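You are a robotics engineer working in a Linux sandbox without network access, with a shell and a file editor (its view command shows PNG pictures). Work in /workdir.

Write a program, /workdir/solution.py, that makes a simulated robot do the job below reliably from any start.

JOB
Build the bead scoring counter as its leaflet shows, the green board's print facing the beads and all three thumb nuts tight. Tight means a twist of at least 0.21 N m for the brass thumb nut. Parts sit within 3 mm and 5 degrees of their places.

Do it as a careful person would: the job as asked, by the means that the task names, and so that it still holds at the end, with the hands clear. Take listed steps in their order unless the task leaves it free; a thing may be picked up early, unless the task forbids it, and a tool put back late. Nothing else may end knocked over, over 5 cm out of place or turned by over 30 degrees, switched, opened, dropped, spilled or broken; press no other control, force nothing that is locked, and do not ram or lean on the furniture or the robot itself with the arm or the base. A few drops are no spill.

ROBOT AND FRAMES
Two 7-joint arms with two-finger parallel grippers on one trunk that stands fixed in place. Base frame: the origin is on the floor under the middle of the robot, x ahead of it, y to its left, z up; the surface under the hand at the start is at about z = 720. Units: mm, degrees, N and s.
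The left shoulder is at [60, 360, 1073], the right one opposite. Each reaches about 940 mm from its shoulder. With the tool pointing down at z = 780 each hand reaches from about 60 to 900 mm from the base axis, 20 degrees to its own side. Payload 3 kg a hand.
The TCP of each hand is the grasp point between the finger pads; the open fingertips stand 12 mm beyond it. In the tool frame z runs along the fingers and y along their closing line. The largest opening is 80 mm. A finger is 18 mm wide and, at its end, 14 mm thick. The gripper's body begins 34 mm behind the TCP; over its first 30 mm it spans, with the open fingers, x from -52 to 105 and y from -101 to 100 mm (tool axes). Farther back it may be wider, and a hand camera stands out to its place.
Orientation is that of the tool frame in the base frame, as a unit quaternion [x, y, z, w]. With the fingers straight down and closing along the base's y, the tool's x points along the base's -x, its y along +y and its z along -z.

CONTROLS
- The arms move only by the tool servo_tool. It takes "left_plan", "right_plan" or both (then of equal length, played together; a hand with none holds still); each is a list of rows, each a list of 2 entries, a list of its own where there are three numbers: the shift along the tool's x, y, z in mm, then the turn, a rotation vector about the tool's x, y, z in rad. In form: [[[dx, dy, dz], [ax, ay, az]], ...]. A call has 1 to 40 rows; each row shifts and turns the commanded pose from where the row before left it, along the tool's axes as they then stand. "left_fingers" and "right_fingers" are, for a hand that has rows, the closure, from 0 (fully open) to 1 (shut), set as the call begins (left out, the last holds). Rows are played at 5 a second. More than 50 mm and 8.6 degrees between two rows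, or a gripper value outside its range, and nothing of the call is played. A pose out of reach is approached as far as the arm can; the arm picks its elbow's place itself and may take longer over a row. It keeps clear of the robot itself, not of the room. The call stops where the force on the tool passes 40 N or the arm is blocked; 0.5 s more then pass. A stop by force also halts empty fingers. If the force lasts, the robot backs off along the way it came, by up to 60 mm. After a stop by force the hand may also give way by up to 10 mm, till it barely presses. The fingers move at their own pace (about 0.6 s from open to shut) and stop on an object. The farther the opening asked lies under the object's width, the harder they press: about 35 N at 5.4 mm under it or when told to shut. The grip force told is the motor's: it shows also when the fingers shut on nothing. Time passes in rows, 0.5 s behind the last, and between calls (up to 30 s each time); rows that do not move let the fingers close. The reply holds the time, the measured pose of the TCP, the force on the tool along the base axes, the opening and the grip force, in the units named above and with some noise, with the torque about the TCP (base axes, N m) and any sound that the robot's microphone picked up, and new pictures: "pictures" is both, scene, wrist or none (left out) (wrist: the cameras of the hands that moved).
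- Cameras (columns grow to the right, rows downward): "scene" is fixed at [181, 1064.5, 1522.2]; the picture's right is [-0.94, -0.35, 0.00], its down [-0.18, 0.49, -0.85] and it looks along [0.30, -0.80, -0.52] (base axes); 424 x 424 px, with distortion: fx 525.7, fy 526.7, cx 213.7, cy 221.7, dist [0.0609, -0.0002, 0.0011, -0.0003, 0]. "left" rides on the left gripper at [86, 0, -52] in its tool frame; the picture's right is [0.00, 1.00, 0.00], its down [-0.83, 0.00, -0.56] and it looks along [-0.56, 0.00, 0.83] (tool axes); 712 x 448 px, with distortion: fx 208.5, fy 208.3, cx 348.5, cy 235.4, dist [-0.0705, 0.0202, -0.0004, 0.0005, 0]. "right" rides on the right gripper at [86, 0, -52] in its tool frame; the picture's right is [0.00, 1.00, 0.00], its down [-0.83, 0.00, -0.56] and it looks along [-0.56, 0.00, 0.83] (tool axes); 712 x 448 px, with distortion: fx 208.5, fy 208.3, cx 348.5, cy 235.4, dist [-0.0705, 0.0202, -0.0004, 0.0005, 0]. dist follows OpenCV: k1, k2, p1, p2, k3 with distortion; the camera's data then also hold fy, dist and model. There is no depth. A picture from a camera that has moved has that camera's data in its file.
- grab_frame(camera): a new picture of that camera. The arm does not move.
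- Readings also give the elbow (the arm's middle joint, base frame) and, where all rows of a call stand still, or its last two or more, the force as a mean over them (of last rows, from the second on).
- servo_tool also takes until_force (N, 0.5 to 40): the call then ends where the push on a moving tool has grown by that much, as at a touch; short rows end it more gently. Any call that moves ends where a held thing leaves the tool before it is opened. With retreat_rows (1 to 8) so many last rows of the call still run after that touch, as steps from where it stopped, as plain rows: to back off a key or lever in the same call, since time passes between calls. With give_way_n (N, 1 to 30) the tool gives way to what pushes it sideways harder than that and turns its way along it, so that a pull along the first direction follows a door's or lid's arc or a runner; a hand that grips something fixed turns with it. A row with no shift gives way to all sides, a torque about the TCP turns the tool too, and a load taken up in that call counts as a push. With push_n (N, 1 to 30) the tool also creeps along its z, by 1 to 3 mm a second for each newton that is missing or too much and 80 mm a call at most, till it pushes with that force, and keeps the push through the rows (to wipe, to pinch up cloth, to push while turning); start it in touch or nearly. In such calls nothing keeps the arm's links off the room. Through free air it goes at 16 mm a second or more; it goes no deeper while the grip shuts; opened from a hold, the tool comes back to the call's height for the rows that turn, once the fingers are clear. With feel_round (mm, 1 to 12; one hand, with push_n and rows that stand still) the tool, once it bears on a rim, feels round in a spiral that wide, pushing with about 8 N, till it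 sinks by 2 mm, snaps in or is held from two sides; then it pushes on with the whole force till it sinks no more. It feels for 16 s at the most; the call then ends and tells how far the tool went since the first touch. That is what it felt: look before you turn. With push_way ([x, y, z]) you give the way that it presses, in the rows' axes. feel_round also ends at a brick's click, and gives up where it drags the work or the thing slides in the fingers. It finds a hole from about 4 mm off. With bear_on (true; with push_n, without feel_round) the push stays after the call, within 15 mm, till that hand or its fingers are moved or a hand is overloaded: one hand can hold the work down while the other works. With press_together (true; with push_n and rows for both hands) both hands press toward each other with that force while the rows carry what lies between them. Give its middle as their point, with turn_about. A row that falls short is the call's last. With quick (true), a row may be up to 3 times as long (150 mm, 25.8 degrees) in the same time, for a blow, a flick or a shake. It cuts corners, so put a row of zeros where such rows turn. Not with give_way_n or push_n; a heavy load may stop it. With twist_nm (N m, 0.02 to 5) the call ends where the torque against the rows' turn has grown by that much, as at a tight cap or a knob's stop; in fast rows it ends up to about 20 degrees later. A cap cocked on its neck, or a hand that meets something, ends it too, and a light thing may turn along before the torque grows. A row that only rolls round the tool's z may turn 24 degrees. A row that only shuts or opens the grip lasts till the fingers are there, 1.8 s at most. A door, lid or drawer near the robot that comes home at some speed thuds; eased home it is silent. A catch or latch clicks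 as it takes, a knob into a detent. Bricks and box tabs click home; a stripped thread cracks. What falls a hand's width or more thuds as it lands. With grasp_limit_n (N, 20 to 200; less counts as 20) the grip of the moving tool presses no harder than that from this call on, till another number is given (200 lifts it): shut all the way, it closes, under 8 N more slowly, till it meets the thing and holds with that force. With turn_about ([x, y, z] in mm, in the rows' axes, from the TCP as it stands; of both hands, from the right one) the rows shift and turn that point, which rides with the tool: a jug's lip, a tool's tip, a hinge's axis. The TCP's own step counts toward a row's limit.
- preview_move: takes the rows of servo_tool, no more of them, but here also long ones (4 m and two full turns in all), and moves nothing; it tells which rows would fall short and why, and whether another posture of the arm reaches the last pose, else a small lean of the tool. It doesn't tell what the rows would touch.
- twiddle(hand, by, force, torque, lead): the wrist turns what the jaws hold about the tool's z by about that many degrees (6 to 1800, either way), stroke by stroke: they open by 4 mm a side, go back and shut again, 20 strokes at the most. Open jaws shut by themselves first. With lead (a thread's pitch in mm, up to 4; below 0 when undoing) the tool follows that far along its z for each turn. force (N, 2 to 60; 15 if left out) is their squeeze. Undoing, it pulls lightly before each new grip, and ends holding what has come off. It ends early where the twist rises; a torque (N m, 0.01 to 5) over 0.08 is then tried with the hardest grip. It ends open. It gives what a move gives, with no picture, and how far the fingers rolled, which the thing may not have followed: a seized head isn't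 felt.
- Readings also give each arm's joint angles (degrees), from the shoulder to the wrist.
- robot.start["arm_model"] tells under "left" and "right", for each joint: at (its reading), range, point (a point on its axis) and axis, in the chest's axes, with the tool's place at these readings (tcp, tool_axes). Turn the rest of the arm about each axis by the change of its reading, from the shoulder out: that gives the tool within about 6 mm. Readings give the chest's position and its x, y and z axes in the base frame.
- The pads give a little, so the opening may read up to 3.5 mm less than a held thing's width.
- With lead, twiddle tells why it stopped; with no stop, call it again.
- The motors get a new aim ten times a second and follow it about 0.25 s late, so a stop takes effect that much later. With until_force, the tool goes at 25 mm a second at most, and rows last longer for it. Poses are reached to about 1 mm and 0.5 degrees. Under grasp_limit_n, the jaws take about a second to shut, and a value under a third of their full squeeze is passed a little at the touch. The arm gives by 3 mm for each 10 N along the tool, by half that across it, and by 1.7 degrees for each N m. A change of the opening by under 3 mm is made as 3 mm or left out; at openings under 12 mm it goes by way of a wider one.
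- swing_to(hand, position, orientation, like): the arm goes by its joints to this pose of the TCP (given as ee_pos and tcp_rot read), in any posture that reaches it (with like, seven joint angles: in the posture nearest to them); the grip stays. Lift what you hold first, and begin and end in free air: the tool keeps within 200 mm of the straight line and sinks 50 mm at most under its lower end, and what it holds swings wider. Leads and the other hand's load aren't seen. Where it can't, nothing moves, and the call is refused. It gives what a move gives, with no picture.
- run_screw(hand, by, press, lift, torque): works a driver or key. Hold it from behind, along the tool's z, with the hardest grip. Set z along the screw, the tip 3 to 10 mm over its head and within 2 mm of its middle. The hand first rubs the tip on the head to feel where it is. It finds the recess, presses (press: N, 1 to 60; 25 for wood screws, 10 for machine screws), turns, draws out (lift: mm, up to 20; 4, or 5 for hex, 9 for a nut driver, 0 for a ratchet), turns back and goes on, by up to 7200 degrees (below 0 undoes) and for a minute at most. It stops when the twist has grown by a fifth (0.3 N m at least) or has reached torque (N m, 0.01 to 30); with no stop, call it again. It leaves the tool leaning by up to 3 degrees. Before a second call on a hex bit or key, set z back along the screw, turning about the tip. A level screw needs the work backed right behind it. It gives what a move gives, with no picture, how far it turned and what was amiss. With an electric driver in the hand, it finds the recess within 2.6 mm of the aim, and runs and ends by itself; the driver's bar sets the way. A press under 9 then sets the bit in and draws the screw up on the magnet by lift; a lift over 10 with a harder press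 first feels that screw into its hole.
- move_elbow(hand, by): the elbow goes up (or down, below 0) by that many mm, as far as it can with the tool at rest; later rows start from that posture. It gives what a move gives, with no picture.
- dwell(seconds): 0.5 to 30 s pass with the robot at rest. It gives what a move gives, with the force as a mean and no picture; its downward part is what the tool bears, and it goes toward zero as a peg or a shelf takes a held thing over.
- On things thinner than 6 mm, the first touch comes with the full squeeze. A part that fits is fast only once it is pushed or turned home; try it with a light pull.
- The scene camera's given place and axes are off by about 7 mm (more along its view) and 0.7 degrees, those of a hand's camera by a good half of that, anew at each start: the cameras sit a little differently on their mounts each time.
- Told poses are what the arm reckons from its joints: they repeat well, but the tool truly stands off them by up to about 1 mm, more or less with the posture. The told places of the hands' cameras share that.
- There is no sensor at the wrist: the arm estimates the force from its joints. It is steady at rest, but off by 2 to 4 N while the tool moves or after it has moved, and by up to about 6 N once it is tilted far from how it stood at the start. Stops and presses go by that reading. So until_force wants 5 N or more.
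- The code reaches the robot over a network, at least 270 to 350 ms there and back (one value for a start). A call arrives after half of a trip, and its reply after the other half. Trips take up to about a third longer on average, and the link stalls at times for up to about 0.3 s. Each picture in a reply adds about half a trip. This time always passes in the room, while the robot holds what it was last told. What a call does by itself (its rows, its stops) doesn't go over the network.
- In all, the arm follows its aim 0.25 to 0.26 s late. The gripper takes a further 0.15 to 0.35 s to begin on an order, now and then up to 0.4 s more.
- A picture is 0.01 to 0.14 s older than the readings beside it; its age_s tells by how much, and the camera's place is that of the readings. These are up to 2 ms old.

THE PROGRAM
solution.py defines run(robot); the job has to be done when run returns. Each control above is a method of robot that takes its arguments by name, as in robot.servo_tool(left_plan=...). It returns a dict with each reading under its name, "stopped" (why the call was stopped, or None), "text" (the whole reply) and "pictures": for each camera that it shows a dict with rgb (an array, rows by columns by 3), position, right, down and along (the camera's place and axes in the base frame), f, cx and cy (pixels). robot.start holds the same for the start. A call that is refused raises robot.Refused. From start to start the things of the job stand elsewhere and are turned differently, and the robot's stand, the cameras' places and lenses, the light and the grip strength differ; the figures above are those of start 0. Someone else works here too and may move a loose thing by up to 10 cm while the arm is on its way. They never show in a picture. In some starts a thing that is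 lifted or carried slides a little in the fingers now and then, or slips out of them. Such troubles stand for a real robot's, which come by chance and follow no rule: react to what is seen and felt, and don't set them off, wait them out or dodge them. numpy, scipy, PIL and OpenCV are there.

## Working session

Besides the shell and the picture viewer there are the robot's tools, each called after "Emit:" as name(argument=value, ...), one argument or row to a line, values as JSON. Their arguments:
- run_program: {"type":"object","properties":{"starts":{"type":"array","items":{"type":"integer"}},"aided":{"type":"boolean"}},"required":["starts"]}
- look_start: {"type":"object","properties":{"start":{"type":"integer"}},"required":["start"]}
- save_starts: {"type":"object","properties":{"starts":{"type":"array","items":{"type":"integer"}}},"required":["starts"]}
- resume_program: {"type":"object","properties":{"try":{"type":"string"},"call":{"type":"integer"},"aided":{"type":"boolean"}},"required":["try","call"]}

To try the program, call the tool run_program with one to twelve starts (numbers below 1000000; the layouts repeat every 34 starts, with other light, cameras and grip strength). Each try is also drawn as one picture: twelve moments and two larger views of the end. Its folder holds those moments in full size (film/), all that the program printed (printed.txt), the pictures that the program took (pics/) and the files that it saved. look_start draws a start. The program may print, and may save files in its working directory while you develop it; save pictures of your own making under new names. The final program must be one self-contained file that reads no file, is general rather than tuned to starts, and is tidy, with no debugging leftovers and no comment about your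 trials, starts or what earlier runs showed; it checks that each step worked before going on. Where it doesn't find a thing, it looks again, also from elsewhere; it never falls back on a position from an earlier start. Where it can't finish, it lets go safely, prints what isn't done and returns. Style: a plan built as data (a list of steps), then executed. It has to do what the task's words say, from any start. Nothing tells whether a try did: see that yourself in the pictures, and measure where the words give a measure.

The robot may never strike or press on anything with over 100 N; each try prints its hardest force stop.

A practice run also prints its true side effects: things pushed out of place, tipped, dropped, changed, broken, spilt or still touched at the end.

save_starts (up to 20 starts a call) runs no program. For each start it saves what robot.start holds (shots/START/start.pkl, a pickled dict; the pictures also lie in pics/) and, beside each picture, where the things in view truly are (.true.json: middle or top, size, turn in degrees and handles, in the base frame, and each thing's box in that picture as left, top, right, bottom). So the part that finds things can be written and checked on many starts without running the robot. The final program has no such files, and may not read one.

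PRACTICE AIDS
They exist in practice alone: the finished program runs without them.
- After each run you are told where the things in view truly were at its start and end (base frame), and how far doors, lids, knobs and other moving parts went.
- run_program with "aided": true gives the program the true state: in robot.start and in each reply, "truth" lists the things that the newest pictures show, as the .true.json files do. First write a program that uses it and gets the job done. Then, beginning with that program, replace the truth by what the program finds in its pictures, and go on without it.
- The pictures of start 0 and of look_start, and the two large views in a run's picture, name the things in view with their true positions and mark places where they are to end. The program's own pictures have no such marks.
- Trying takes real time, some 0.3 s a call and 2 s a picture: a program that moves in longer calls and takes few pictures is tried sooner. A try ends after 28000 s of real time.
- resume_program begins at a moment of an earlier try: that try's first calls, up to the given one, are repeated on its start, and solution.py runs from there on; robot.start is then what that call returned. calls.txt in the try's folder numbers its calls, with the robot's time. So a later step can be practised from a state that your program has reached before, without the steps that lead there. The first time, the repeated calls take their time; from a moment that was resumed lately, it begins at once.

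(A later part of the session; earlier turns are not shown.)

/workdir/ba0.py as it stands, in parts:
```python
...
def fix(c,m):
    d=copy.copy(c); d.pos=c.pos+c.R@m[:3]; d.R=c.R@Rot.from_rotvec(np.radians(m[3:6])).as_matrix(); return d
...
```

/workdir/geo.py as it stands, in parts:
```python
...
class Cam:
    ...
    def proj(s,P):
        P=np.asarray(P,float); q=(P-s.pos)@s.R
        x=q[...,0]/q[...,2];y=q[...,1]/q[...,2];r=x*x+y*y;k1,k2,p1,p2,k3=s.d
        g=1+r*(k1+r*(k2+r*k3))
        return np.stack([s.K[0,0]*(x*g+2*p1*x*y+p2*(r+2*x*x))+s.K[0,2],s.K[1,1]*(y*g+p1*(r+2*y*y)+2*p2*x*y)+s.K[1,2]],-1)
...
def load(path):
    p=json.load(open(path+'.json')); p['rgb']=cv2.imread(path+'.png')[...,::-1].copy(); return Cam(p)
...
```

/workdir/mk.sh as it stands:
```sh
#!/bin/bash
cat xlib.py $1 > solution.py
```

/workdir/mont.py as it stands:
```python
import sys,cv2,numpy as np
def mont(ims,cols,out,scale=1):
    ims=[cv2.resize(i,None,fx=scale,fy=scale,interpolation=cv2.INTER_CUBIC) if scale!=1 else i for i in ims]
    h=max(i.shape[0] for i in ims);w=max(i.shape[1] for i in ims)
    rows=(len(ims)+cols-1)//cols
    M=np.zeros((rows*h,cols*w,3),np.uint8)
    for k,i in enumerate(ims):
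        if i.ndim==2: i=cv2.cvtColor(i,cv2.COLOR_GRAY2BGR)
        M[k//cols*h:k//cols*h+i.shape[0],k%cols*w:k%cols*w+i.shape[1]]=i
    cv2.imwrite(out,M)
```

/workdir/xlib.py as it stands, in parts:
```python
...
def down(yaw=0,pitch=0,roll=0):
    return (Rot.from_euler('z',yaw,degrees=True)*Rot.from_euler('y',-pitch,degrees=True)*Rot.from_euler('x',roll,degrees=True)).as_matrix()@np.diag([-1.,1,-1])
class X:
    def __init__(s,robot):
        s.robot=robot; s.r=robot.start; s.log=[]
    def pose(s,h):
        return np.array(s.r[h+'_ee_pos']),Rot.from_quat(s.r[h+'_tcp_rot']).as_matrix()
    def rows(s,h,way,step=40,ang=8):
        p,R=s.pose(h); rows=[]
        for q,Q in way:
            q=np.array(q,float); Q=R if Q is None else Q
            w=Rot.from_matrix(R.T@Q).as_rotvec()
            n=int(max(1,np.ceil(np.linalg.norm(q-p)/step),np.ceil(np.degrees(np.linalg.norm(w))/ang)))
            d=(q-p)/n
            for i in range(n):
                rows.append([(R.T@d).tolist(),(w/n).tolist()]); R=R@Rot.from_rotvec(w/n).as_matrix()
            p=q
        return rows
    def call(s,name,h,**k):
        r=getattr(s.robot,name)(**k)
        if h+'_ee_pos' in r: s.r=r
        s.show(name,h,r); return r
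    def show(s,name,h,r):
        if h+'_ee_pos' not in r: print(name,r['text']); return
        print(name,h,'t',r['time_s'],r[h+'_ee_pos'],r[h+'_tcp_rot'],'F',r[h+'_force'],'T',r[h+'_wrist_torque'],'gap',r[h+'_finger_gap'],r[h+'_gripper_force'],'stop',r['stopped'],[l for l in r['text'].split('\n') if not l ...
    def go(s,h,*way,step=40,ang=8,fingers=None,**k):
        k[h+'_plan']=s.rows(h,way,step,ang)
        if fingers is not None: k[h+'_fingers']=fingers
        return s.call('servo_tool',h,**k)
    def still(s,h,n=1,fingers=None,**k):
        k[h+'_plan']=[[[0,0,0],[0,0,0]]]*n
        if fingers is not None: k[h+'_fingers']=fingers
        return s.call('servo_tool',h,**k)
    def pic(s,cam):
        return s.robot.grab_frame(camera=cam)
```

View /workdir/v/a.png

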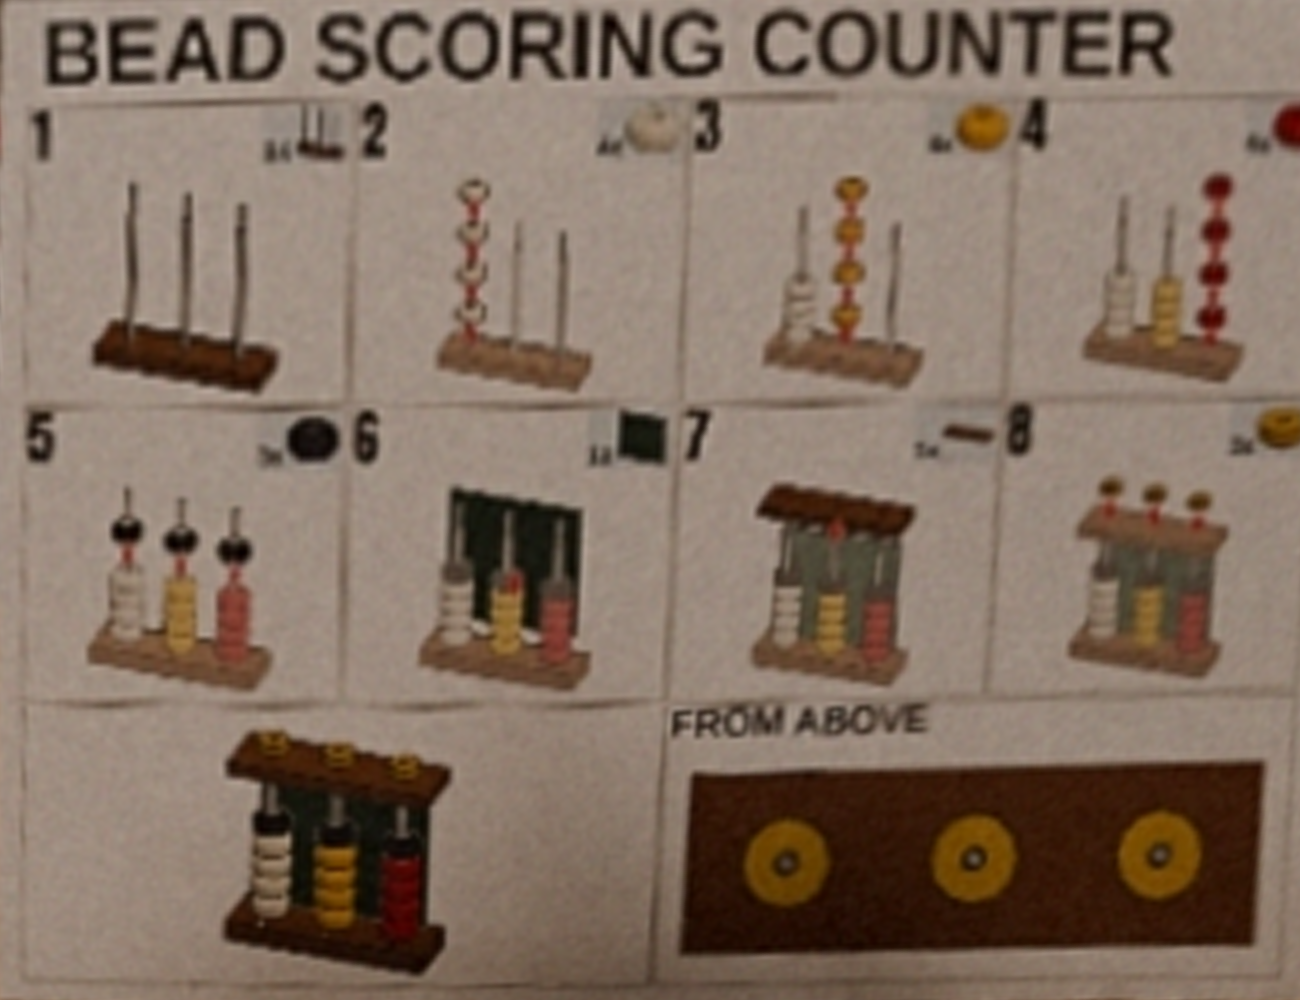

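```bash
cd /workdir; cat >> geo.py <<'E'
def plane(c,o,u,v,w,h,res):
    U,V=np.meshgrid(np.arange(0,w,res),np.arange(0,h,res))
    P=np.array(o,float)+U[...,None]*np.array(u,float)+V[...,None]*np.array(v,float); uv=c.proj(P).astype(np.float32)
    return cv2.remap(c.rgb,uv[...,0],uv[...,1],cv2.INTER_CUBIC)
def gam(im,g=.6): return (255*(im/255.)**g).astype(np.uint8)
def grid(im,res,step=10,col=(0,255,255)):
    im=im.copy()
    for k in np.arange(0,im.shape[1]*res,step): cv2.line(im,(int(k/res),0),(int(k/res),12 if k%50 else 25),col)
    for k in np.arange(0,im.shape[0]*res,step): cv2.line(im,(0,int(k/res)),(12 if k%50 else 25,int(k/res)),col)
    return im
E
python3 -c "
from ba0 import *
m=np.load('m0r.npy')
C=lambda n:fix(load(f'runs/003_start0/pics/{n:03d}_right'),m)
ims=[grid(gam(plane(C(n),[700,140,742],[0,-1,0],[-1,0,0],250,100,.25)),.25)[...,::-1] for n in (18,38,43,47)]
ims+=[grid(gam(plane(C(n),[720,-90,732],[0,-1,0],[-1,0,0],250,100,.25)),.25)[...,::-1] for n in (22,38)]
ims+=[grid(gam(plane(C(n),[648,140,z],[0,-1,0],[0,0,-1],250,100,.25)),.25)[...,::-1] for n,z in ((34,940),(32,800))]
mont(ims,2,'v/a.png')
"
```

```text
(no output)
```

View /workdir/v/a.png

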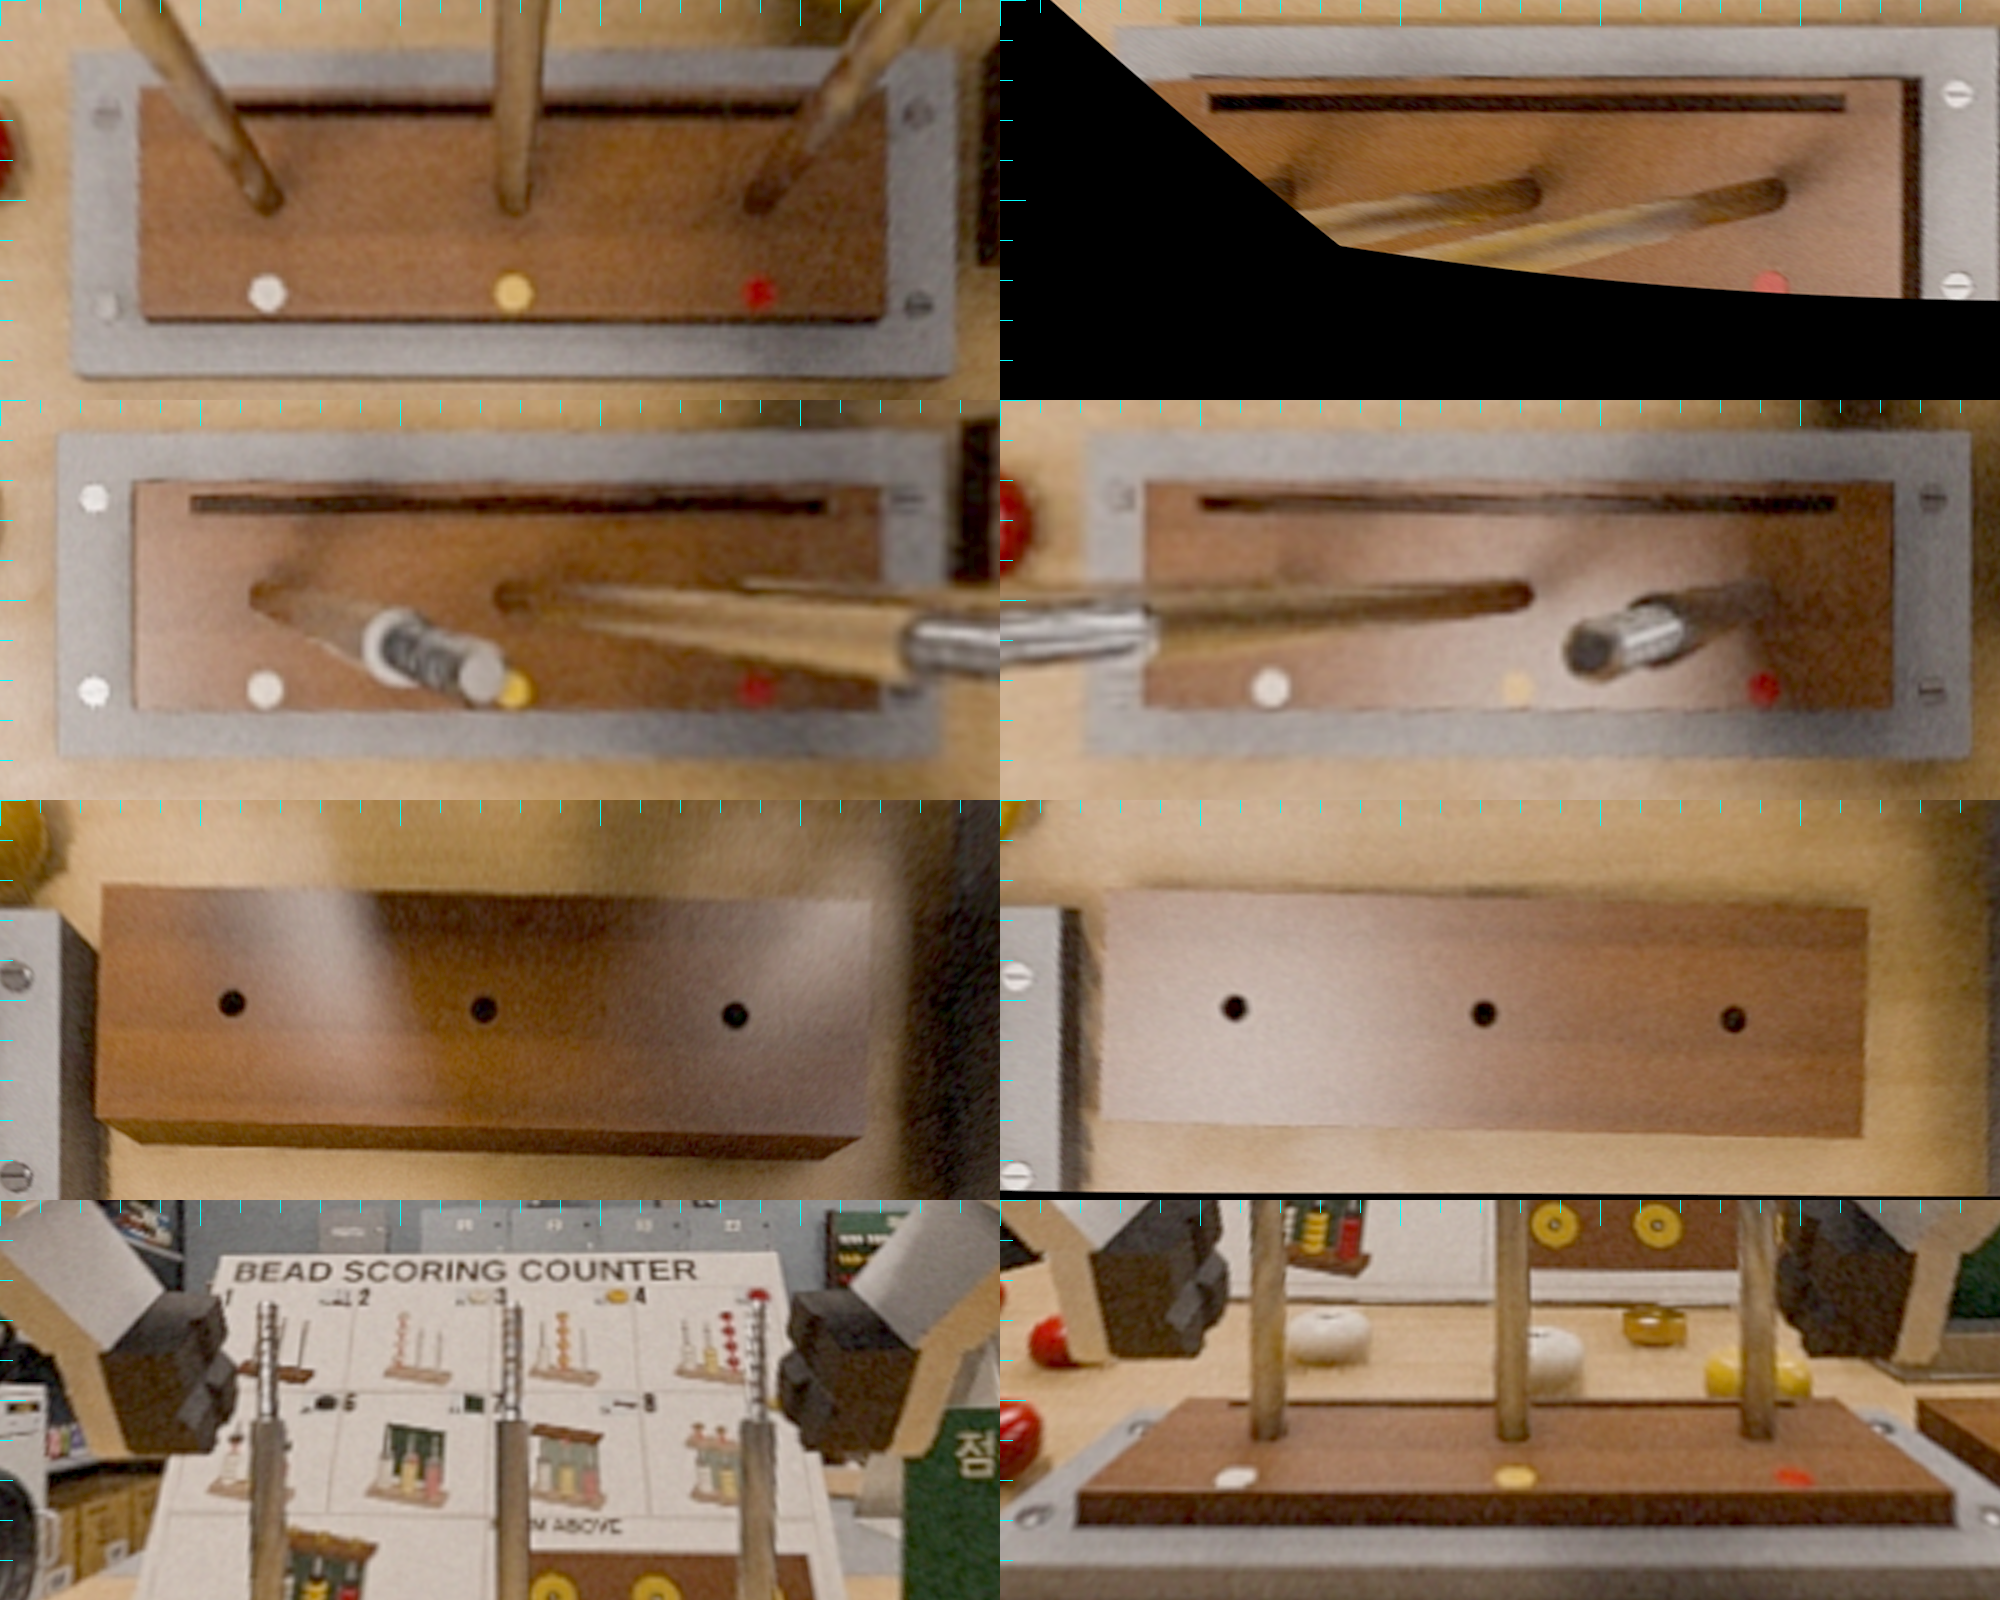

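```bash
cd /workdir; python3 -c "
from ba0 import *
m=np.load('m0r.npy')
C=lambda n:fix(load(f'runs/003_start0/pics/{n:03d}_right'),m)
ims=[grid(gam(plane(C(n),[820,-110,883],[0,-1,0],[-1,0,0],250,100,.25)),.25)[...,::-1] for n in (38,41)]
mont(ims,1,'v/a.png')
S=set()
for s in range(34):
    for t in json.load(open(f'shots/{s}/pics/000_right.true.json'))['things']: S.add((t['name'],tuple(t['size']),tuple(t['foot_top_z'])))
print(S)
"
cat > e2.py <<'E'
def run(robot):
    x=X(robot); h='right'
    x.go('left',([480,300,930],down(-50,20)))
    x.go(h,([571,-113,960],down()),([571,-113,790],down()),fingers=.3)
    x.pic(h)
    x.go(h,([571,-113,734],down()),step=20)
    x.pic(h)
    x.still(h,fingers=1,grasp_limit_n=25,pictures='wrist')
    x.go(h,([571,-113,960],down()),([650.7,12,935],down()))
    x.pic(h);x.pic('left')
    x.go(h,([650.7,12,888],down()),until_force=6,step=5)
    x.pic(h);x.pic('left')
    x.still(h,3,fingers=.4)
    x.go(h,([650.7,12,960],down()))
    x.pic(h)
    x.go(h,([773,-231,940],down(-90)),fingers=.5)
    x.pic(h)
    x.go(h,([773,-231,884],down(-90)),step=10,until_force=8)
    x.pic(h)
    x.still(h,fingers=1,grasp_limit_n=200)
    x.pic(h)
    x.go(h,([773,-231,930],down(-90)),step=10)
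    x.pic(h)
    x.go(h,([720,-231,1000],down(-90)),([700,12,1000],down(-90)),([674.7,12,915],down(-90)))
    x.pic(h);x.pic('left')
E
./mk.sh e2.py
```

```text
{('green back board', (160.0, 4.0, 159.0), (724.0, 883.0)), ('white score bead', (36.0, 34.0, 20.0), (720.0, 740.0)), ('yellow score bead', (36.0, 34.0, 20.0), (720.0, 740.0)), ('black score bead', (36.0, 34.0, 20.0), (720.0, 740.0)), ('red score bead', (36.0, 34.0, 20.0), (720.0, 740.0))}
```

View /workdir/v/a.png

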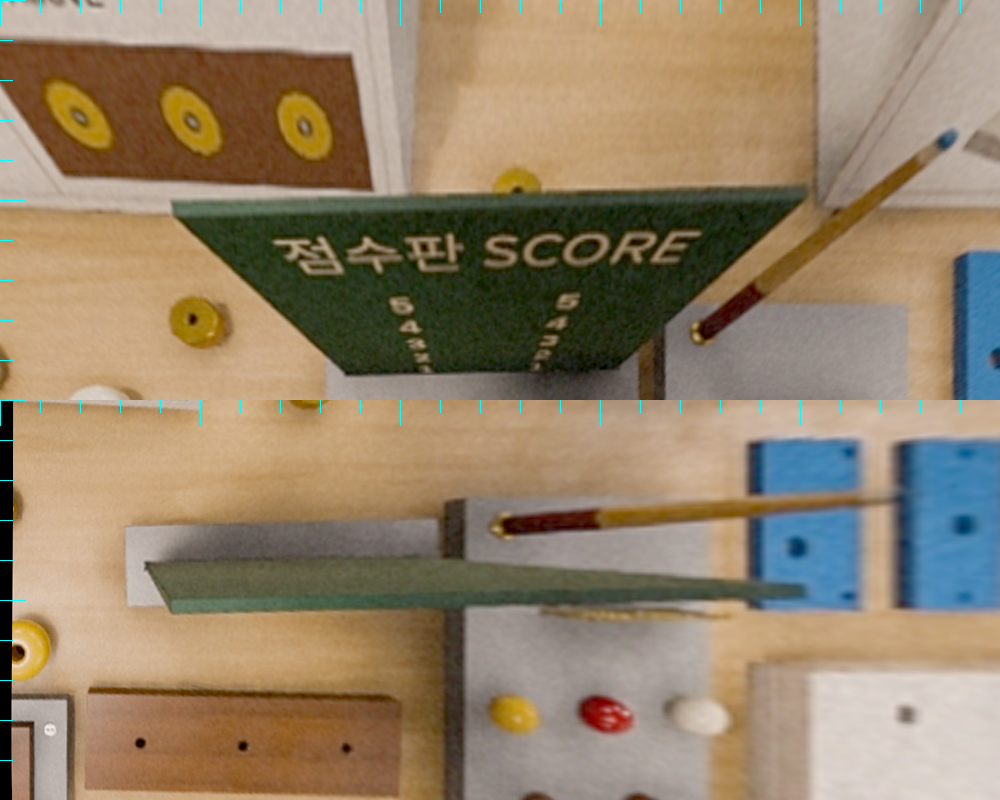

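```bash
cd /workdir; sed -i 's/\[773,-231,\([0-9]*\)\],down(-90)/[770.3,-232,\1],down(-88.6)/g' e2.py; ./mk.sh e2.py
```

```text
(no output)
```

Emit:
run_program(
  starts=[0],
  aided=true,
)

```text
start 0: the program ran to its end; ended at 39 s after 26 calls; force stops 0; side effects: sc board is still touched; picture: runs/004_start0/film.png
truly, at the start (base frame, mm): white score bead middle [602.0, 223.0, 730.0], turned 18.0 degrees; white score bead middle [438.0, 64.0, 730.0], turned -150.0 degrees; white score bead middle [780.0, 88.0, 730.0], turned -118.0 degrees; white score bead middle [750.0, 1.0, 730.0], turned -81.0 degrees; black score bead middle [548.0, 147.0, 730.0], turned -44.0 degrees; yellow score bead middle [571.0, -113.0, 730.0], turned 28.0 degrees; yellow score bead middle [722.0, -75.0, 730.0], turned -163.0 degrees; yellow score bead middle [485.0, 161.0, 730.0], turned -172.0 degrees; yellow score bead middle [668.0, 239.0, 730.0], turned 15.0 degrees; black score bead middle [539.0, -8.0, 730.0], turned 22.0 degrees; red score bead middle [858.0, 298.0, 730.0], turned -164.0 degrees; red score bead middle [777.0, 193.0, 730.0], turned -141.0 degrees; red score bead middle [448.0, -163.0, 730.0], turned -84.0 degrees; red score bead middle [668.0, 162.0, 730.0], turned 43.0 degrees; black score bead middle [785.0, 317.0, 730.0], turned 65.0 degrees; green back board middle [773.0, -231.0, 803.0], turned -89.0 degrees
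truly, at the end (base frame, mm): white score bead middle [602.0, 223.0, 730.0], turned 18.0 degrees; white score bead middle [438.0, 64.0, 730.0], turned -150.0 degrees; white score bead middle [780.0, 88.0, 730.0], turned -118.0 degrees; white score bead middle [750.0, 1.0, 730.0], turned -81.0 degrees; black score bead middle [548.0, 147.0, 730.0], turned -44.0 degrees; yellow score bead middle [649.0, 12.0, 750.0], turned 29.0 degrees; yellow score bead middle [722.0, -75.0, 730.0], turned -163.0 degrees; yellow score bead middle [485.0, 161.0, 730.0], turned -172.0 degrees; yellow score bead middle [668.0, 239.0, 730.0], turned 15.0 degrees; black score bead middle [539.0, -8.0, 730.0], turned 22.0 degrees; red score bead middle [858.0, 298.0, 730.0], turned -164.0 degrees; red score bead middle [777.0, 193.0, 730.0], turned -141.0 degrees; red score bead middle [448.0, -163.0, 730.0], turned -84.0 degrees; red score bead middle [668.0, 162.0, 730.0], turned 43.0 degrees; black score bead middle [785.0, 317.0, 730.0], turned 65.0 degrees; green back board middle [676.0, 12.0, 836.0], turned -90.0 degrees
0.0, -200.0]"]
servo_tool right t 4.8 [570.2, -113.3, 790.2] [0.0, 1.0, 0.0, 0.001] F [-0.4, 0.7, -0.4] T [-0.22, -0.22, -0.03] gap 56.0 0.1 stop None ["right joints allow a turn about the tool's z of: [130.0, -270.0]"]
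servo_tool right t 6.7 [571.6, -112.9, 734.4] [0.0, 1.0, -0.001, -0.001] F [-0.5, -0.2, 0.8] T [-0.09, -0.21, 0.15] gap 56.0 0.0 stop None ["right joints allow a turn about the tool's z of: [130.0, -270.0]"]
servo_tool right t 9.8 [571.4, -112.8, 734.5] [0.0, 1.0, -0.001, -0.001] F [-0.5, -0.2, 0.8] T [-0.11, -0.19, 0.14] gap 34.6 21.4 stop None ["right joints allow a turn about the tool's z of: [130.0, -270.0]"]
servo_tool right t 13.6 [650.6, 11.2, 935.1] [0.0, 1.0, -0.001, -0.001] F [-1.4, 0.8, -0.5] T [-0.05, -0.12, -0.03] gap 34.6 20.4 stop None ["right joints allow a turn about the tool's z of: [90.0, -270.0]"]
servo_tool right t 18.1 [650.4, 11.8, 888.5] [0.0, 1.0, -0.001, -0.001] F [1.2, -0.7, 1.4] T [0.07, 0.12, 0.1] gap 34.6 21.1 stop None ["right joints allow a turn about the tool's z of: [110.0, -270.0]"]
servo_tool right t 21.0 [650.1, 12.5, 888.6] [0.0, 1.0, -0.001, -0.001] F [0.6, -0.1, 1.6] T [0.04, 0.05, 0.05] gap 47.7 0.1 stop None ["right joints allow a turn about the tool's z of: [110.0, -270.0]"]
servo_tool right t 22.3 [651.0, 11.1, 959.5] [0.0, 1.0, 0.004, 0.0] F [-1.2, -0.5, -1.0] T [0.07, -0.2, 0.06] gap 47.7 0.0 stop None ["right joints allow a turn about the tool's z of: [90.0, -260.0]"]
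servo_tool right t 26.0 [771.0, -231.7, 941.5] [0.7, 0.714, 0.001, 0.001] F [-0.1, 0.6, 0.1] T [-0.22, -0.07, 0.03] gap 40.7 0.1 stop None ["right joints allow a turn about the tool's z of: [30.0, -330.0]"]
servo_tool right t 29.7 [769.9, -231.3, 883.9] [0.695, 0.719, 0.001, 0.002] F [-0.1, -0.4, 0.1] T [-0.06, -0.04, 0.15] gap 40.7 0.0 stop None ["right joints allow a turn about the tool's z of: [40.0, -330.0]"]
servo_tool right t 31.6 [770.4, -231.3, 883.5] [0.697, 0.717, 0.001, 0.003] F [0.1, -1.0, 1.4] T [0.05, -0.13, -0.19] gap 3.5 34.7 stop None ["right joints allow a turn about the tool's z of: [40.0, -330.0]"]
servo_tool right t 34.0 [769.5, -231.8, 930.3] [0.696, 0.718, -0.002, 0.001] F [-0.6, 1.2, -1.7] T [-0.06, -0.1, 0.06] gap 3.4 35.2 stop None ["right joints allow a turn about the tool's z of: [30.0, -330.0]"]
servo_tool right t 38.1 [675.7, 12.1, 916.0] [0.709, 0.705, 0.002, -0.002] F [-1.5, -0.3, -0.5] T [-0.11, -0.21, -0.03] gap 3.4 34.9 stop None ["right joints allow a turn about the tool's z of: [0.0, -350.0]"]
```

```bash
cd /workdir; d=$(ls -d runs/* | tail -1); sed 's/\[".*turn about[^"]*"\]//' $d/printed.txt; ls $d/pics/*.png | xargs -n1 basename | tr '\n' ' '
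```

```text
servo_tool left t 2.1 [479.2, 300.6, 930.0] [0.417, 0.892, -0.074, 0.159] F [-1.2, -0.2, 1.3] T [0.17, -0.1, -0.03] gap 80.0 0.1 stop None 
servo_tool right t 4.8 [570.2, -113.3, 790.2] [0.0, 1.0, 0.0, 0.001] F [-0.4, 0.7, -0.4] T [-0.22, -0.22, -0.03] gap 56.0 0.1 stop None 
servo_tool right t 6.7 [571.6, -112.9, 734.4] [0.0, 1.0, -0.001, -0.001] F [-0.5, -0.2, 0.8] T [-0.09, -0.21, 0.15] gap 56.0 0.0 stop None 
servo_tool right t 9.8 [571.4, -112.8, 734.5] [0.0, 1.0, -0.001, -0.001] F [-0.5, -0.2, 0.8] T [-0.11, -0.19, 0.14] gap 34.6 21.4 stop None 
servo_tool right t 13.6 [650.6, 11.2, 935.1] [0.0, 1.0, -0.001, -0.001] F [-1.4, 0.8, -0.5] T [-0.05, -0.12, -0.03] gap 34.6 20.4 stop None 
servo_tool right t 18.1 [650.4, 11.8, 888.5] [0.0, 1.0, -0.001, -0.001] F [1.2, -0.7, 1.4] T [0.07, 0.12, 0.1] gap 34.6 21.1 stop None 
servo_tool right t 21.0 [650.1, 12.5, 888.6] [0.0, 1.0, -0.001, -0.001] F [0.6, -0.1, 1.6] T [0.04, 0.05, 0.05] gap 47.7 0.1 stop None 
servo_tool right t 22.3 [651.0, 11.1, 959.5] [0.0, 1.0, 0.004, 0.0] F [-1.2, -0.5, -1.0] T [0.07, -0.2, 0.06] gap 47.7 0.0 stop None 
servo_tool right t 26.0 [771.0, -231.7, 941.5] [0.7, 0.714, 0.001, 0.001] F [-0.1, 0.6, 0.1] T [-0.22, -0.07, 0.03] gap 40.7 0.1 stop None 
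servo_tool right t 29.7 [769.9, -231.3, 883.9] [0.695, 0.719, 0.001, 0.002] F [-0.1, -0.4, 0.1] T [-0.06, -0.04, 0.15] gap 40.7 0.0 stop None 
servo_tool right t 31.6 [770.4, -231.3, 883.5] [0.697, 0.717, 0.001, 0.003] F [0.1, -1.0, 1.4] T [0.05, -0.13, -0.19] gap 3.5 34.7 stop None 
servo_tool right t 34.0 [769.5, -231.8, 930.3] [0.696, 0.718, -0.002, 0.001] F [-0.6, 1.2, -1.7] T [-0.06, -0.1, 0.06] gap 3.4 35.2 stop None 
servo_tool right t 38.1 [675.7, 12.1, 916.0] [0.709, 0.705, 0.002, -0.002] F [-1.5, -0.3, -0.5] T [-0.11, -0.21, -0.03] gap 3.4 34.9 stop None 
000_left.png 000_right.png 000_scene.png 003_right.png 006_right.png 007_right.png 010_right.png 011_left.png 013_right.png 014_left.png 018_right.png 021_right.png 023_right.png 026_right.png 028_right.png 031_right.png 032_left.png 
```

```bash
cd /workdir; cat > sh.py <<'E'
import sys,glob
from geo import *
# usage: sh.py run cols scale crop names...
run=glob.glob(f'runs/{int(sys.argv[1]):03d}_*')[0]; cols=int(sys.argv[2]); sc=float(sys.argv[3]); crop=sys.argv[4]
ims=[]
for n in sys.argv[5:]:
    f=glob.glob(f'{run}/pics/{int(n):03d}_*.png')[0] if n.isdigit() else f'{run}/pics/{n}.png'
    im=cv2.imread(f)
    if 'scene' not in f:
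        im=im[::-1,::-1]
        if crop=='c': im=im[20:260,200:520]
        if crop=='m': im=im[0:330,130:590]
    im=cv2.resize(gam(im,.75),None,fx=sc,fy=sc,interpolation=cv2.INTER_CUBIC)
    cv2.putText(im,n,(5,20),0,.7,(0,255,0),2); ims.append(im)
mont(ims,cols,'v/a.png')
E
python3 sh.py 4 4 1.5 c 6 7 10 13 21 26 28 31 11 14 32 18
```

```text
(no output)
```

View /workdir/v/a.png

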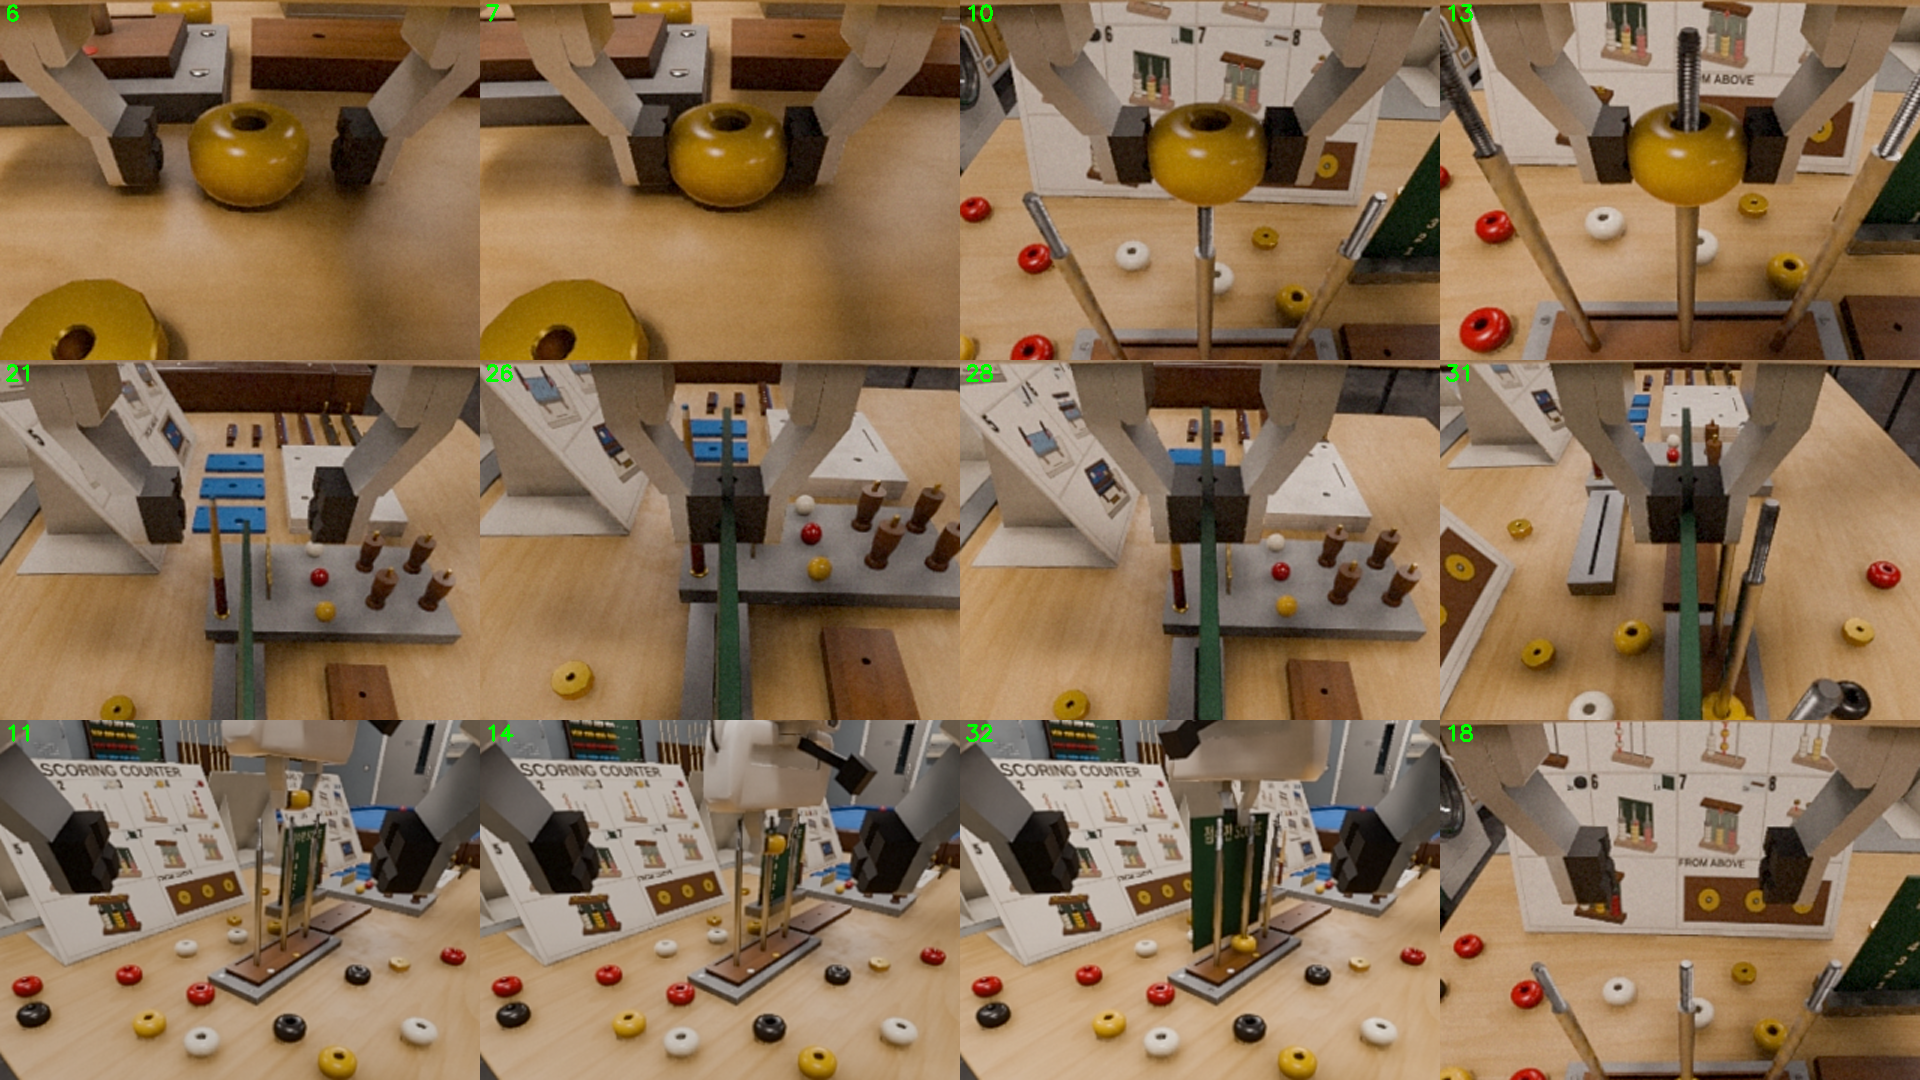

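```bash
cd /workdir; cat > e3.py <<'E'
def run(robot):
    x=X(robot); h='right'
    x.still(h,2)
    for k in range(3): x.go(h,([674.7,12,915],down(-90)))
    x.still(h,2)
    for k in range(4): x.call('servo_tool',h,right_plan=[[[0,0.3,0],[0,0,0]]])
    for k in range(4): x.call('servo_tool',h,right_plan=[[[0,-0.3,0],[0,0,0]]])
    x.go(h,([674.7,12,905],down(-90)),step=4)
    x.pic('left')
    x.go(h,([674.7,12,884],down(-90)),step=2,until_force=5)
    x.pic('left');x.pic('right')
    x.still(h,3)
E
./mk.sh e3.py; cat > pr.sh <<'E'
d=$(ls -d runs/* | tail -1); echo $d; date; sed 's/\[*"[a-z]* joints allow a turn about[^"]*"\]*//; s/servo_tool //; s/stop None//' $d/printed.txt; ls $d/pics/*.png | xargs -n1 basename | sed 's/.png//' | tr '\n' ' '
E
chmod +x pr.sh
```

```text
(no output)
```

Emit:
resume_program(
  try="004_start0",
  call=24,
  aided=true,
)

```text
start 0: the program ran to its end; ended at 59 s after 19 calls; force stops 0; side effects: sc board is still touched; sc frame is still touched; picture: runs/005_start0/film.png
truly, at the start (base frame, mm): white score bead middle [602.0, 223.0, 730.0], turned 18.0 degrees; white score bead middle [438.0, 64.0, 730.0], turned -150.0 degrees; white score bead middle [780.0, 88.0, 730.0], turned -118.0 degrees; white score bead middle [750.0, 1.0, 730.0], turned -81.0 degrees; black score bead middle [548.0, 147.0, 730.0], turned -44.0 degrees; yellow score bead middle [571.0, -113.0, 730.0], turned 28.0 degrees; yellow score bead middle [722.0, -75.0, 730.0], turned -163.0 degrees; yellow score bead middle [485.0, 161.0, 730.0], turned -172.0 degrees; yellow score bead middle [668.0, 239.0, 730.0], turned 15.0 degrees; black score bead middle [539.0, -8.0, 730.0], turned 22.0 degrees; red score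 bead middle [858.0, 298.0, 730.0], turned -164.0 degrees; red score bead middle [777.0, 193.0, 730.0], turned -141.0 degrees; red score bead middle [448.0, -163.0, 730.0], turned -84.0 degrees; red score bead middle [668.0, 162.0, 730.0], turned 43.0 degrees; black score bead middle [785.0, 317.0, 730.0], turned 65.0 degrees; green back board middle [773.0, -231.0, 803.0], turned -89.0 degrees
truly, at the end (base frame, mm): white score bead middle [602.0, 223.0, 730.0], turned 18.0 degrees; white score bead middle [438.0, 64.0, 730.0], turned -150.0 degrees; white score bead middle [780.0, 88.0, 730.0], turned -118.0 degrees; white score bead middle [750.0, 1.0, 730.0], turned -81.0 degrees; black score bead middle [548.0, 147.0, 730.0], turned -44.0 degrees; yellow score bead middle [649.0, 12.0, 750.0], turned 29.0 degrees; yellow score bead middle [722.0, -75.0, 730.0], turned -163.0 degrees; yellow score bead middle [485.0, 161.0, 730.0], turned -172.0 degrees; yellow score bead middle [668.0, 239.0, 730.0], turned 15.0 degrees; black score bead middle [539.0, -8.0, 730.0], turned 22.0 degrees; red score bead middle [858.0, 298.0, 730.0], turned -164.0 degrees; red score bead middle [777.0, 193.0, 730.0], turned -141.0 degrees; red score bead middle [448.0, -163.0, 730.0], turned -84.0 degrees; red score bead middle [668.0, 162.0, 730.0], turned 43.0 degrees; black score bead middle [785.0, 317.0, 730.0], turned 65.0 degrees; green back board middle [674.0, 11.0, 820.0], turned -90.0 degrees
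4, -0.01] gap 3.4 35.5 stop None ["right joints allow a turn about the tool's z of: [0.0, -350.0]"]
servo_tool right t 46.0 [675.3, 12.2, 915.1] [0.707, 0.707, -0.001, -0.001] F [-1.8, 0.0, -0.9] T [-0.11, -0.13, -0.02] gap 3.4 35.3 stop None ["right joints allow a turn about the tool's z of: [0.0, -350.0]"]
servo_tool right t 47.0 [676.3, 12.6, 914.9] [0.707, 0.707, -0.001, -0.001] F [-2.3, 0.2, -1.5] T [-0.28, -0.14, 0.04] gap 3.4 34.7 stop None ["right joints allow a turn about the tool's z of: [0.0, -350.0]"]
servo_tool right t 48.1 [676.1, 12.5, 914.8] [0.707, 0.707, -0.001, -0.001] F [-2.4, 0.2, -1.4] T [-0.27, -0.15, 0.04] gap 3.4 34.6 stop None ["right joints allow a turn about the tool's z of: [0.0, -350.0]"]
servo_tool right t 49.1 [676.1, 12.5, 914.7] [0.707, 0.707, -0.001, -0.001] F [-2.4, 0.2, -1.6] T [-0.28, -0.16, 0.03] gap 3.4 35.2 stop None ["right joints allow a turn about the tool's z of: [0.0, -350.0]"]
servo_tool right t 50.2 [676.1, 12.5, 914.7] [0.707, 0.707, -0.001, -0.001] F [-2.5, 0.2, -1.4] T [-0.27, -0.18, 0.01] gap 3.4 35.0 stop None ["right joints allow a turn about the tool's z of: [0.0, -350.0]"]
servo_tool right t 51.3 [674.9, 12.2, 914.9] [0.707, 0.707, -0.001, -0.001] F [-1.5, 0.0, -1.6] T [-0.07, -0.16, 0.0] gap 3.4 35.3 stop None ["right joints allow a turn about the tool's z of: [0.0, -350.0]"]
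servo_tool right t 52.3 [675.1, 12.2, 914.9] [0.707, 0.707, -0.001, -0.001] F [-1.6, 0.0, -1.7] T [-0.07, -0.18, 0.01] gap 3.4 34.5 stop None ["right joints allow a turn about the tool's z of: [0.0, -350.0]"]
servo_tool right t 53.8 [674.9, 11.8, 905.3] [0.707, 0.707, 0.002, 0.0] F [-0.7, -1.6, -1.0] T [0.12, -0.03, -0.02] gap 3.4 35.4 stop None ["right joints allow a turn about the tool's z of: [0.0, -350.0]"]
servo_tool right t 56.3 [675.7, 11.8, 899.7] [0.707, 0.707, 0.002, 0.001] F [0.2, 1.4, 0.1] T [-0.22, -0.1, 0.1] gap 3.4 35.0 stop stopped in row 6 (right hand): the force on the tool changed by as much as was asked; the commanded pose now lies on the row's line, as far along as the tool got ["right joints allow a turn about the tool's z of: [10.0, -350.0]", "stopped in row 6 (right hand): the force on the tool changed by as much as was asked; the commanded pose now lies on the row's line, as far along as the tool got"]
servo_tool right t 58.7 [674.9, 11.4, 900.1] [0.707, 0.707, 0.002, 0.001] F [0.1, 1.8, -0.5] T [-0.25, 0.0, 0.01] gap 3.4 35.5 stop None ["right joints allow a turn about the tool's z of: [10.0, -350.0]"]
```

```bash
cd /workdir; ./pr.sh
```

```text
runs/005_start0
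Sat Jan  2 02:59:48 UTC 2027
right t 39.4 [675.8, 11.6, 916.2] [0.709, 0.705, 0.002, -0.002] F [-1.3, -0.3, -0.5] T [-0.14, -0.19, -0.06] gap 3.4 35.6  
right t 40.6 [675.2, 12.3, 915.3] [0.707, 0.707, -0.001, -0.001] F [0.0, 0.1, -2.0] T [-0.04, -0.06, -0.03] gap 3.4 34.8  
right t 41.6 [674.1, 12.0, 914.7] [0.707, 0.707, -0.001, -0.001] F [-0.2, 0.4, -1.9] T [-0.02, -0.05, 0.0] gap 3.4 35.0  
right t 42.6 [675.3, 12.3, 915.6] [0.707, 0.707, -0.001, -0.001] F [-1.8, 0.0, -0.9] T [-0.13, -0.16, -0.02] gap 3.4 35.0  
right t 43.9 [675.3, 12.2, 915.1] [0.707, 0.707, -0.001, -0.001] F [-1.8, 0.0, -1.0] T [-0.14, -0.15, -0.01] gap 3.4 34.9  
right t 45.0 [675.3, 12.2, 915.1] [0.707, 0.707, -0.001, -0.001] F [-1.8, -0.1, -1.0] T [-0.13, -0.14, -0.01] gap 3.4 35.5  
right t 46.0 [675.3, 12.2, 915.1] [0.707, 0.707, -0.001, -0.001] F [-1.8, 0.0, -0.9] T [-0.11, -0.13, -0.02] gap 3.4 35.3  
right t 47.0 [676.3, 12.6, 914.9] [0.707, 0.707, -0.001, -0.001] F [-2.3, 0.2, -1.5] T [-0.28, -0.14, 0.04] gap 3.4 34.7  
right t 48.1 [676.1, 12.5, 914.8] [0.707, 0.707, -0.001, -0.001] F [-2.4, 0.2, -1.4] T [-0.27, -0.15, 0.04] gap 3.4 34.6  
right t 49.1 [676.1, 12.5, 914.7] [0.707, 0.707, -0.001, -0.001] F [-2.4, 0.2, -1.6] T [-0.28, -0.16, 0.03] gap 3.4 35.2  
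right t 50.2 [676.1, 12.5, 914.7] [0.707, 0.707, -0.001, -0.001] F [-2.5, 0.2, -1.4] T [-0.27, -0.18, 0.01] gap 3.4 35.0  
right t 51.3 [674.9, 12.2, 914.9] [0.707, 0.707, -0.001, -0.001] F [-1.5, 0.0, -1.6] T [-0.07, -0.16, 0.0] gap 3.4 35.3  
right t 52.3 [675.1, 12.2, 914.9] [0.707, 0.707, -0.001, -0.001] F [-1.6, 0.0, -1.7] T [-0.07, -0.18, 0.01] gap 3.4 34.5  
right t 53.8 [674.9, 11.8, 905.3] [0.707, 0.707, 0.002, 0.0] F [-0.7, -1.6, -1.0] T [0.12, -0.03, -0.02] gap 3.4 35.4  
right t 56.3 [675.7, 11.8, 899.7] [0.707, 0.707, 0.002, 0.001] F [0.2, 1.4, 0.1] T [-0.22, -0.1, 0.1] gap 3.4 35.0 stop stopped in row 6 (right hand): the force on the tool changed by as much as was asked; the commanded pose now lies on the row's line, as far along as the tool got , "stopped in row 6 (right hand): the force on the tool changed by as much as was asked; the commanded pose now lies on the row's line, as far along as the tool got"]
right t 58.7 [674.9, 11.4, 900.1] [0.707, 0.707, 0.002, 0.001] F [0.1, 1.8, -0.5] T [-0.25, 0.0, 0.01] gap 3.4 35.5  
048_left 051_left 052_right 
```

```bash
cd /workdir; python3 - <<'E'
s=open('xlib.py').read()
s=s.replace("s.log=[]","s.cmd={h:s.pose(h) for h in ('left','right')}")
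s=s.replace("p,R=s.pose(h); rows=[]","p,R=s.cmd[h]; rows=[]")
s=s.replace("        return rows\n","        s.cmd[h]=(p,R)\n        return rows\n")
s=s.replace("        s.show(name,h,r); return r","""        if h+'_ee_pos' in r:
            p,R=s.pose(h); cp,cR=s.cmd[h]; s.err=np.r_[p-cp,np.degrees(Rot.from_matrix(R@cR.T).as_rotvec())]
            if r['stopped'] or name!='servo_tool' or 'push_n' in k or 'give_way_n' in k: s.cmd[h]=(p,R)
            elif s.free: s.cmd[h]=(cp+.25*(p-cp),Rot.from_rotvec(.25*np.radians(s.err[3:])).as_matrix()@cR)
        s.n+=1
        s.show(name,h,r); return r""")
s=s.replace("class X:\n","class X:\n    free=True; n=0; err=np.zeros(6)\n")
s=s.replace("print(name,h,'t',r['time_s'],r[h+'_ee_pos'],r[h+'_tcp_rot'],","print(s.n,name,h[0],'t',r['time_s'],r[h+'_ee_pos'],'e',np.round(s.err,1),")
s=s.replace("'stop',r['stopped'],","")
s=s.replace("        return s.robot.grab_frame","        s.n+=1\n        return s.robot.grab_frame")
open('xlib.py','w').write(s)
E
cat > e4.py <<'E'
def run(robot):
    x=X(robot); h='right'
    # groove close-up with the left hand
    x.go('left',([660,260,900],down(-90,0)),([674,130,790],down(-90,0)),fingers=0); x.pic('left')
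    x.go('left',([660,260,900],down(-90,0)),([430,120,860],down(-45,45)))
    # bar
    B=np.array([666.8,-211,0]);Y=90-1.3
    x.go(h,(B+[0,0,1000],down(Y)),(B+[0,0,790],down(Y)));x.pic(h)
    x.go(h,(B+[0,0,733.5],down(Y)),step=10,until_force=6);x.pic(h)
    x.still(h,fingers=1,grasp_limit_n=200);x.pic(h)
    x.go(h,(B+[0,0,960],down(Y)),([560,-100,1020],down(Y)),([540,-20,1000],down(Y,0,-25)))
    x.pic('left')
    x.go('left',([470,40,900],down(-45,60)));x.pic('left')
    x.go('left',([430,120,860],down(-45,45)),([480,250,900],down(-50,30)))
    x.go(h,([650.7,12,960],down(90.2)),([650.7,12,935],down(90.2)));x.pic(h);x.pic('left')
    x.free=False
    x.go(h,([650.7,12,896],down(90.2)),step=2,until_force=6);x.pic(h);x.pic('left')
    x.still(h,3)
E
./mk.sh e4.py
```

```text
(no output)
```

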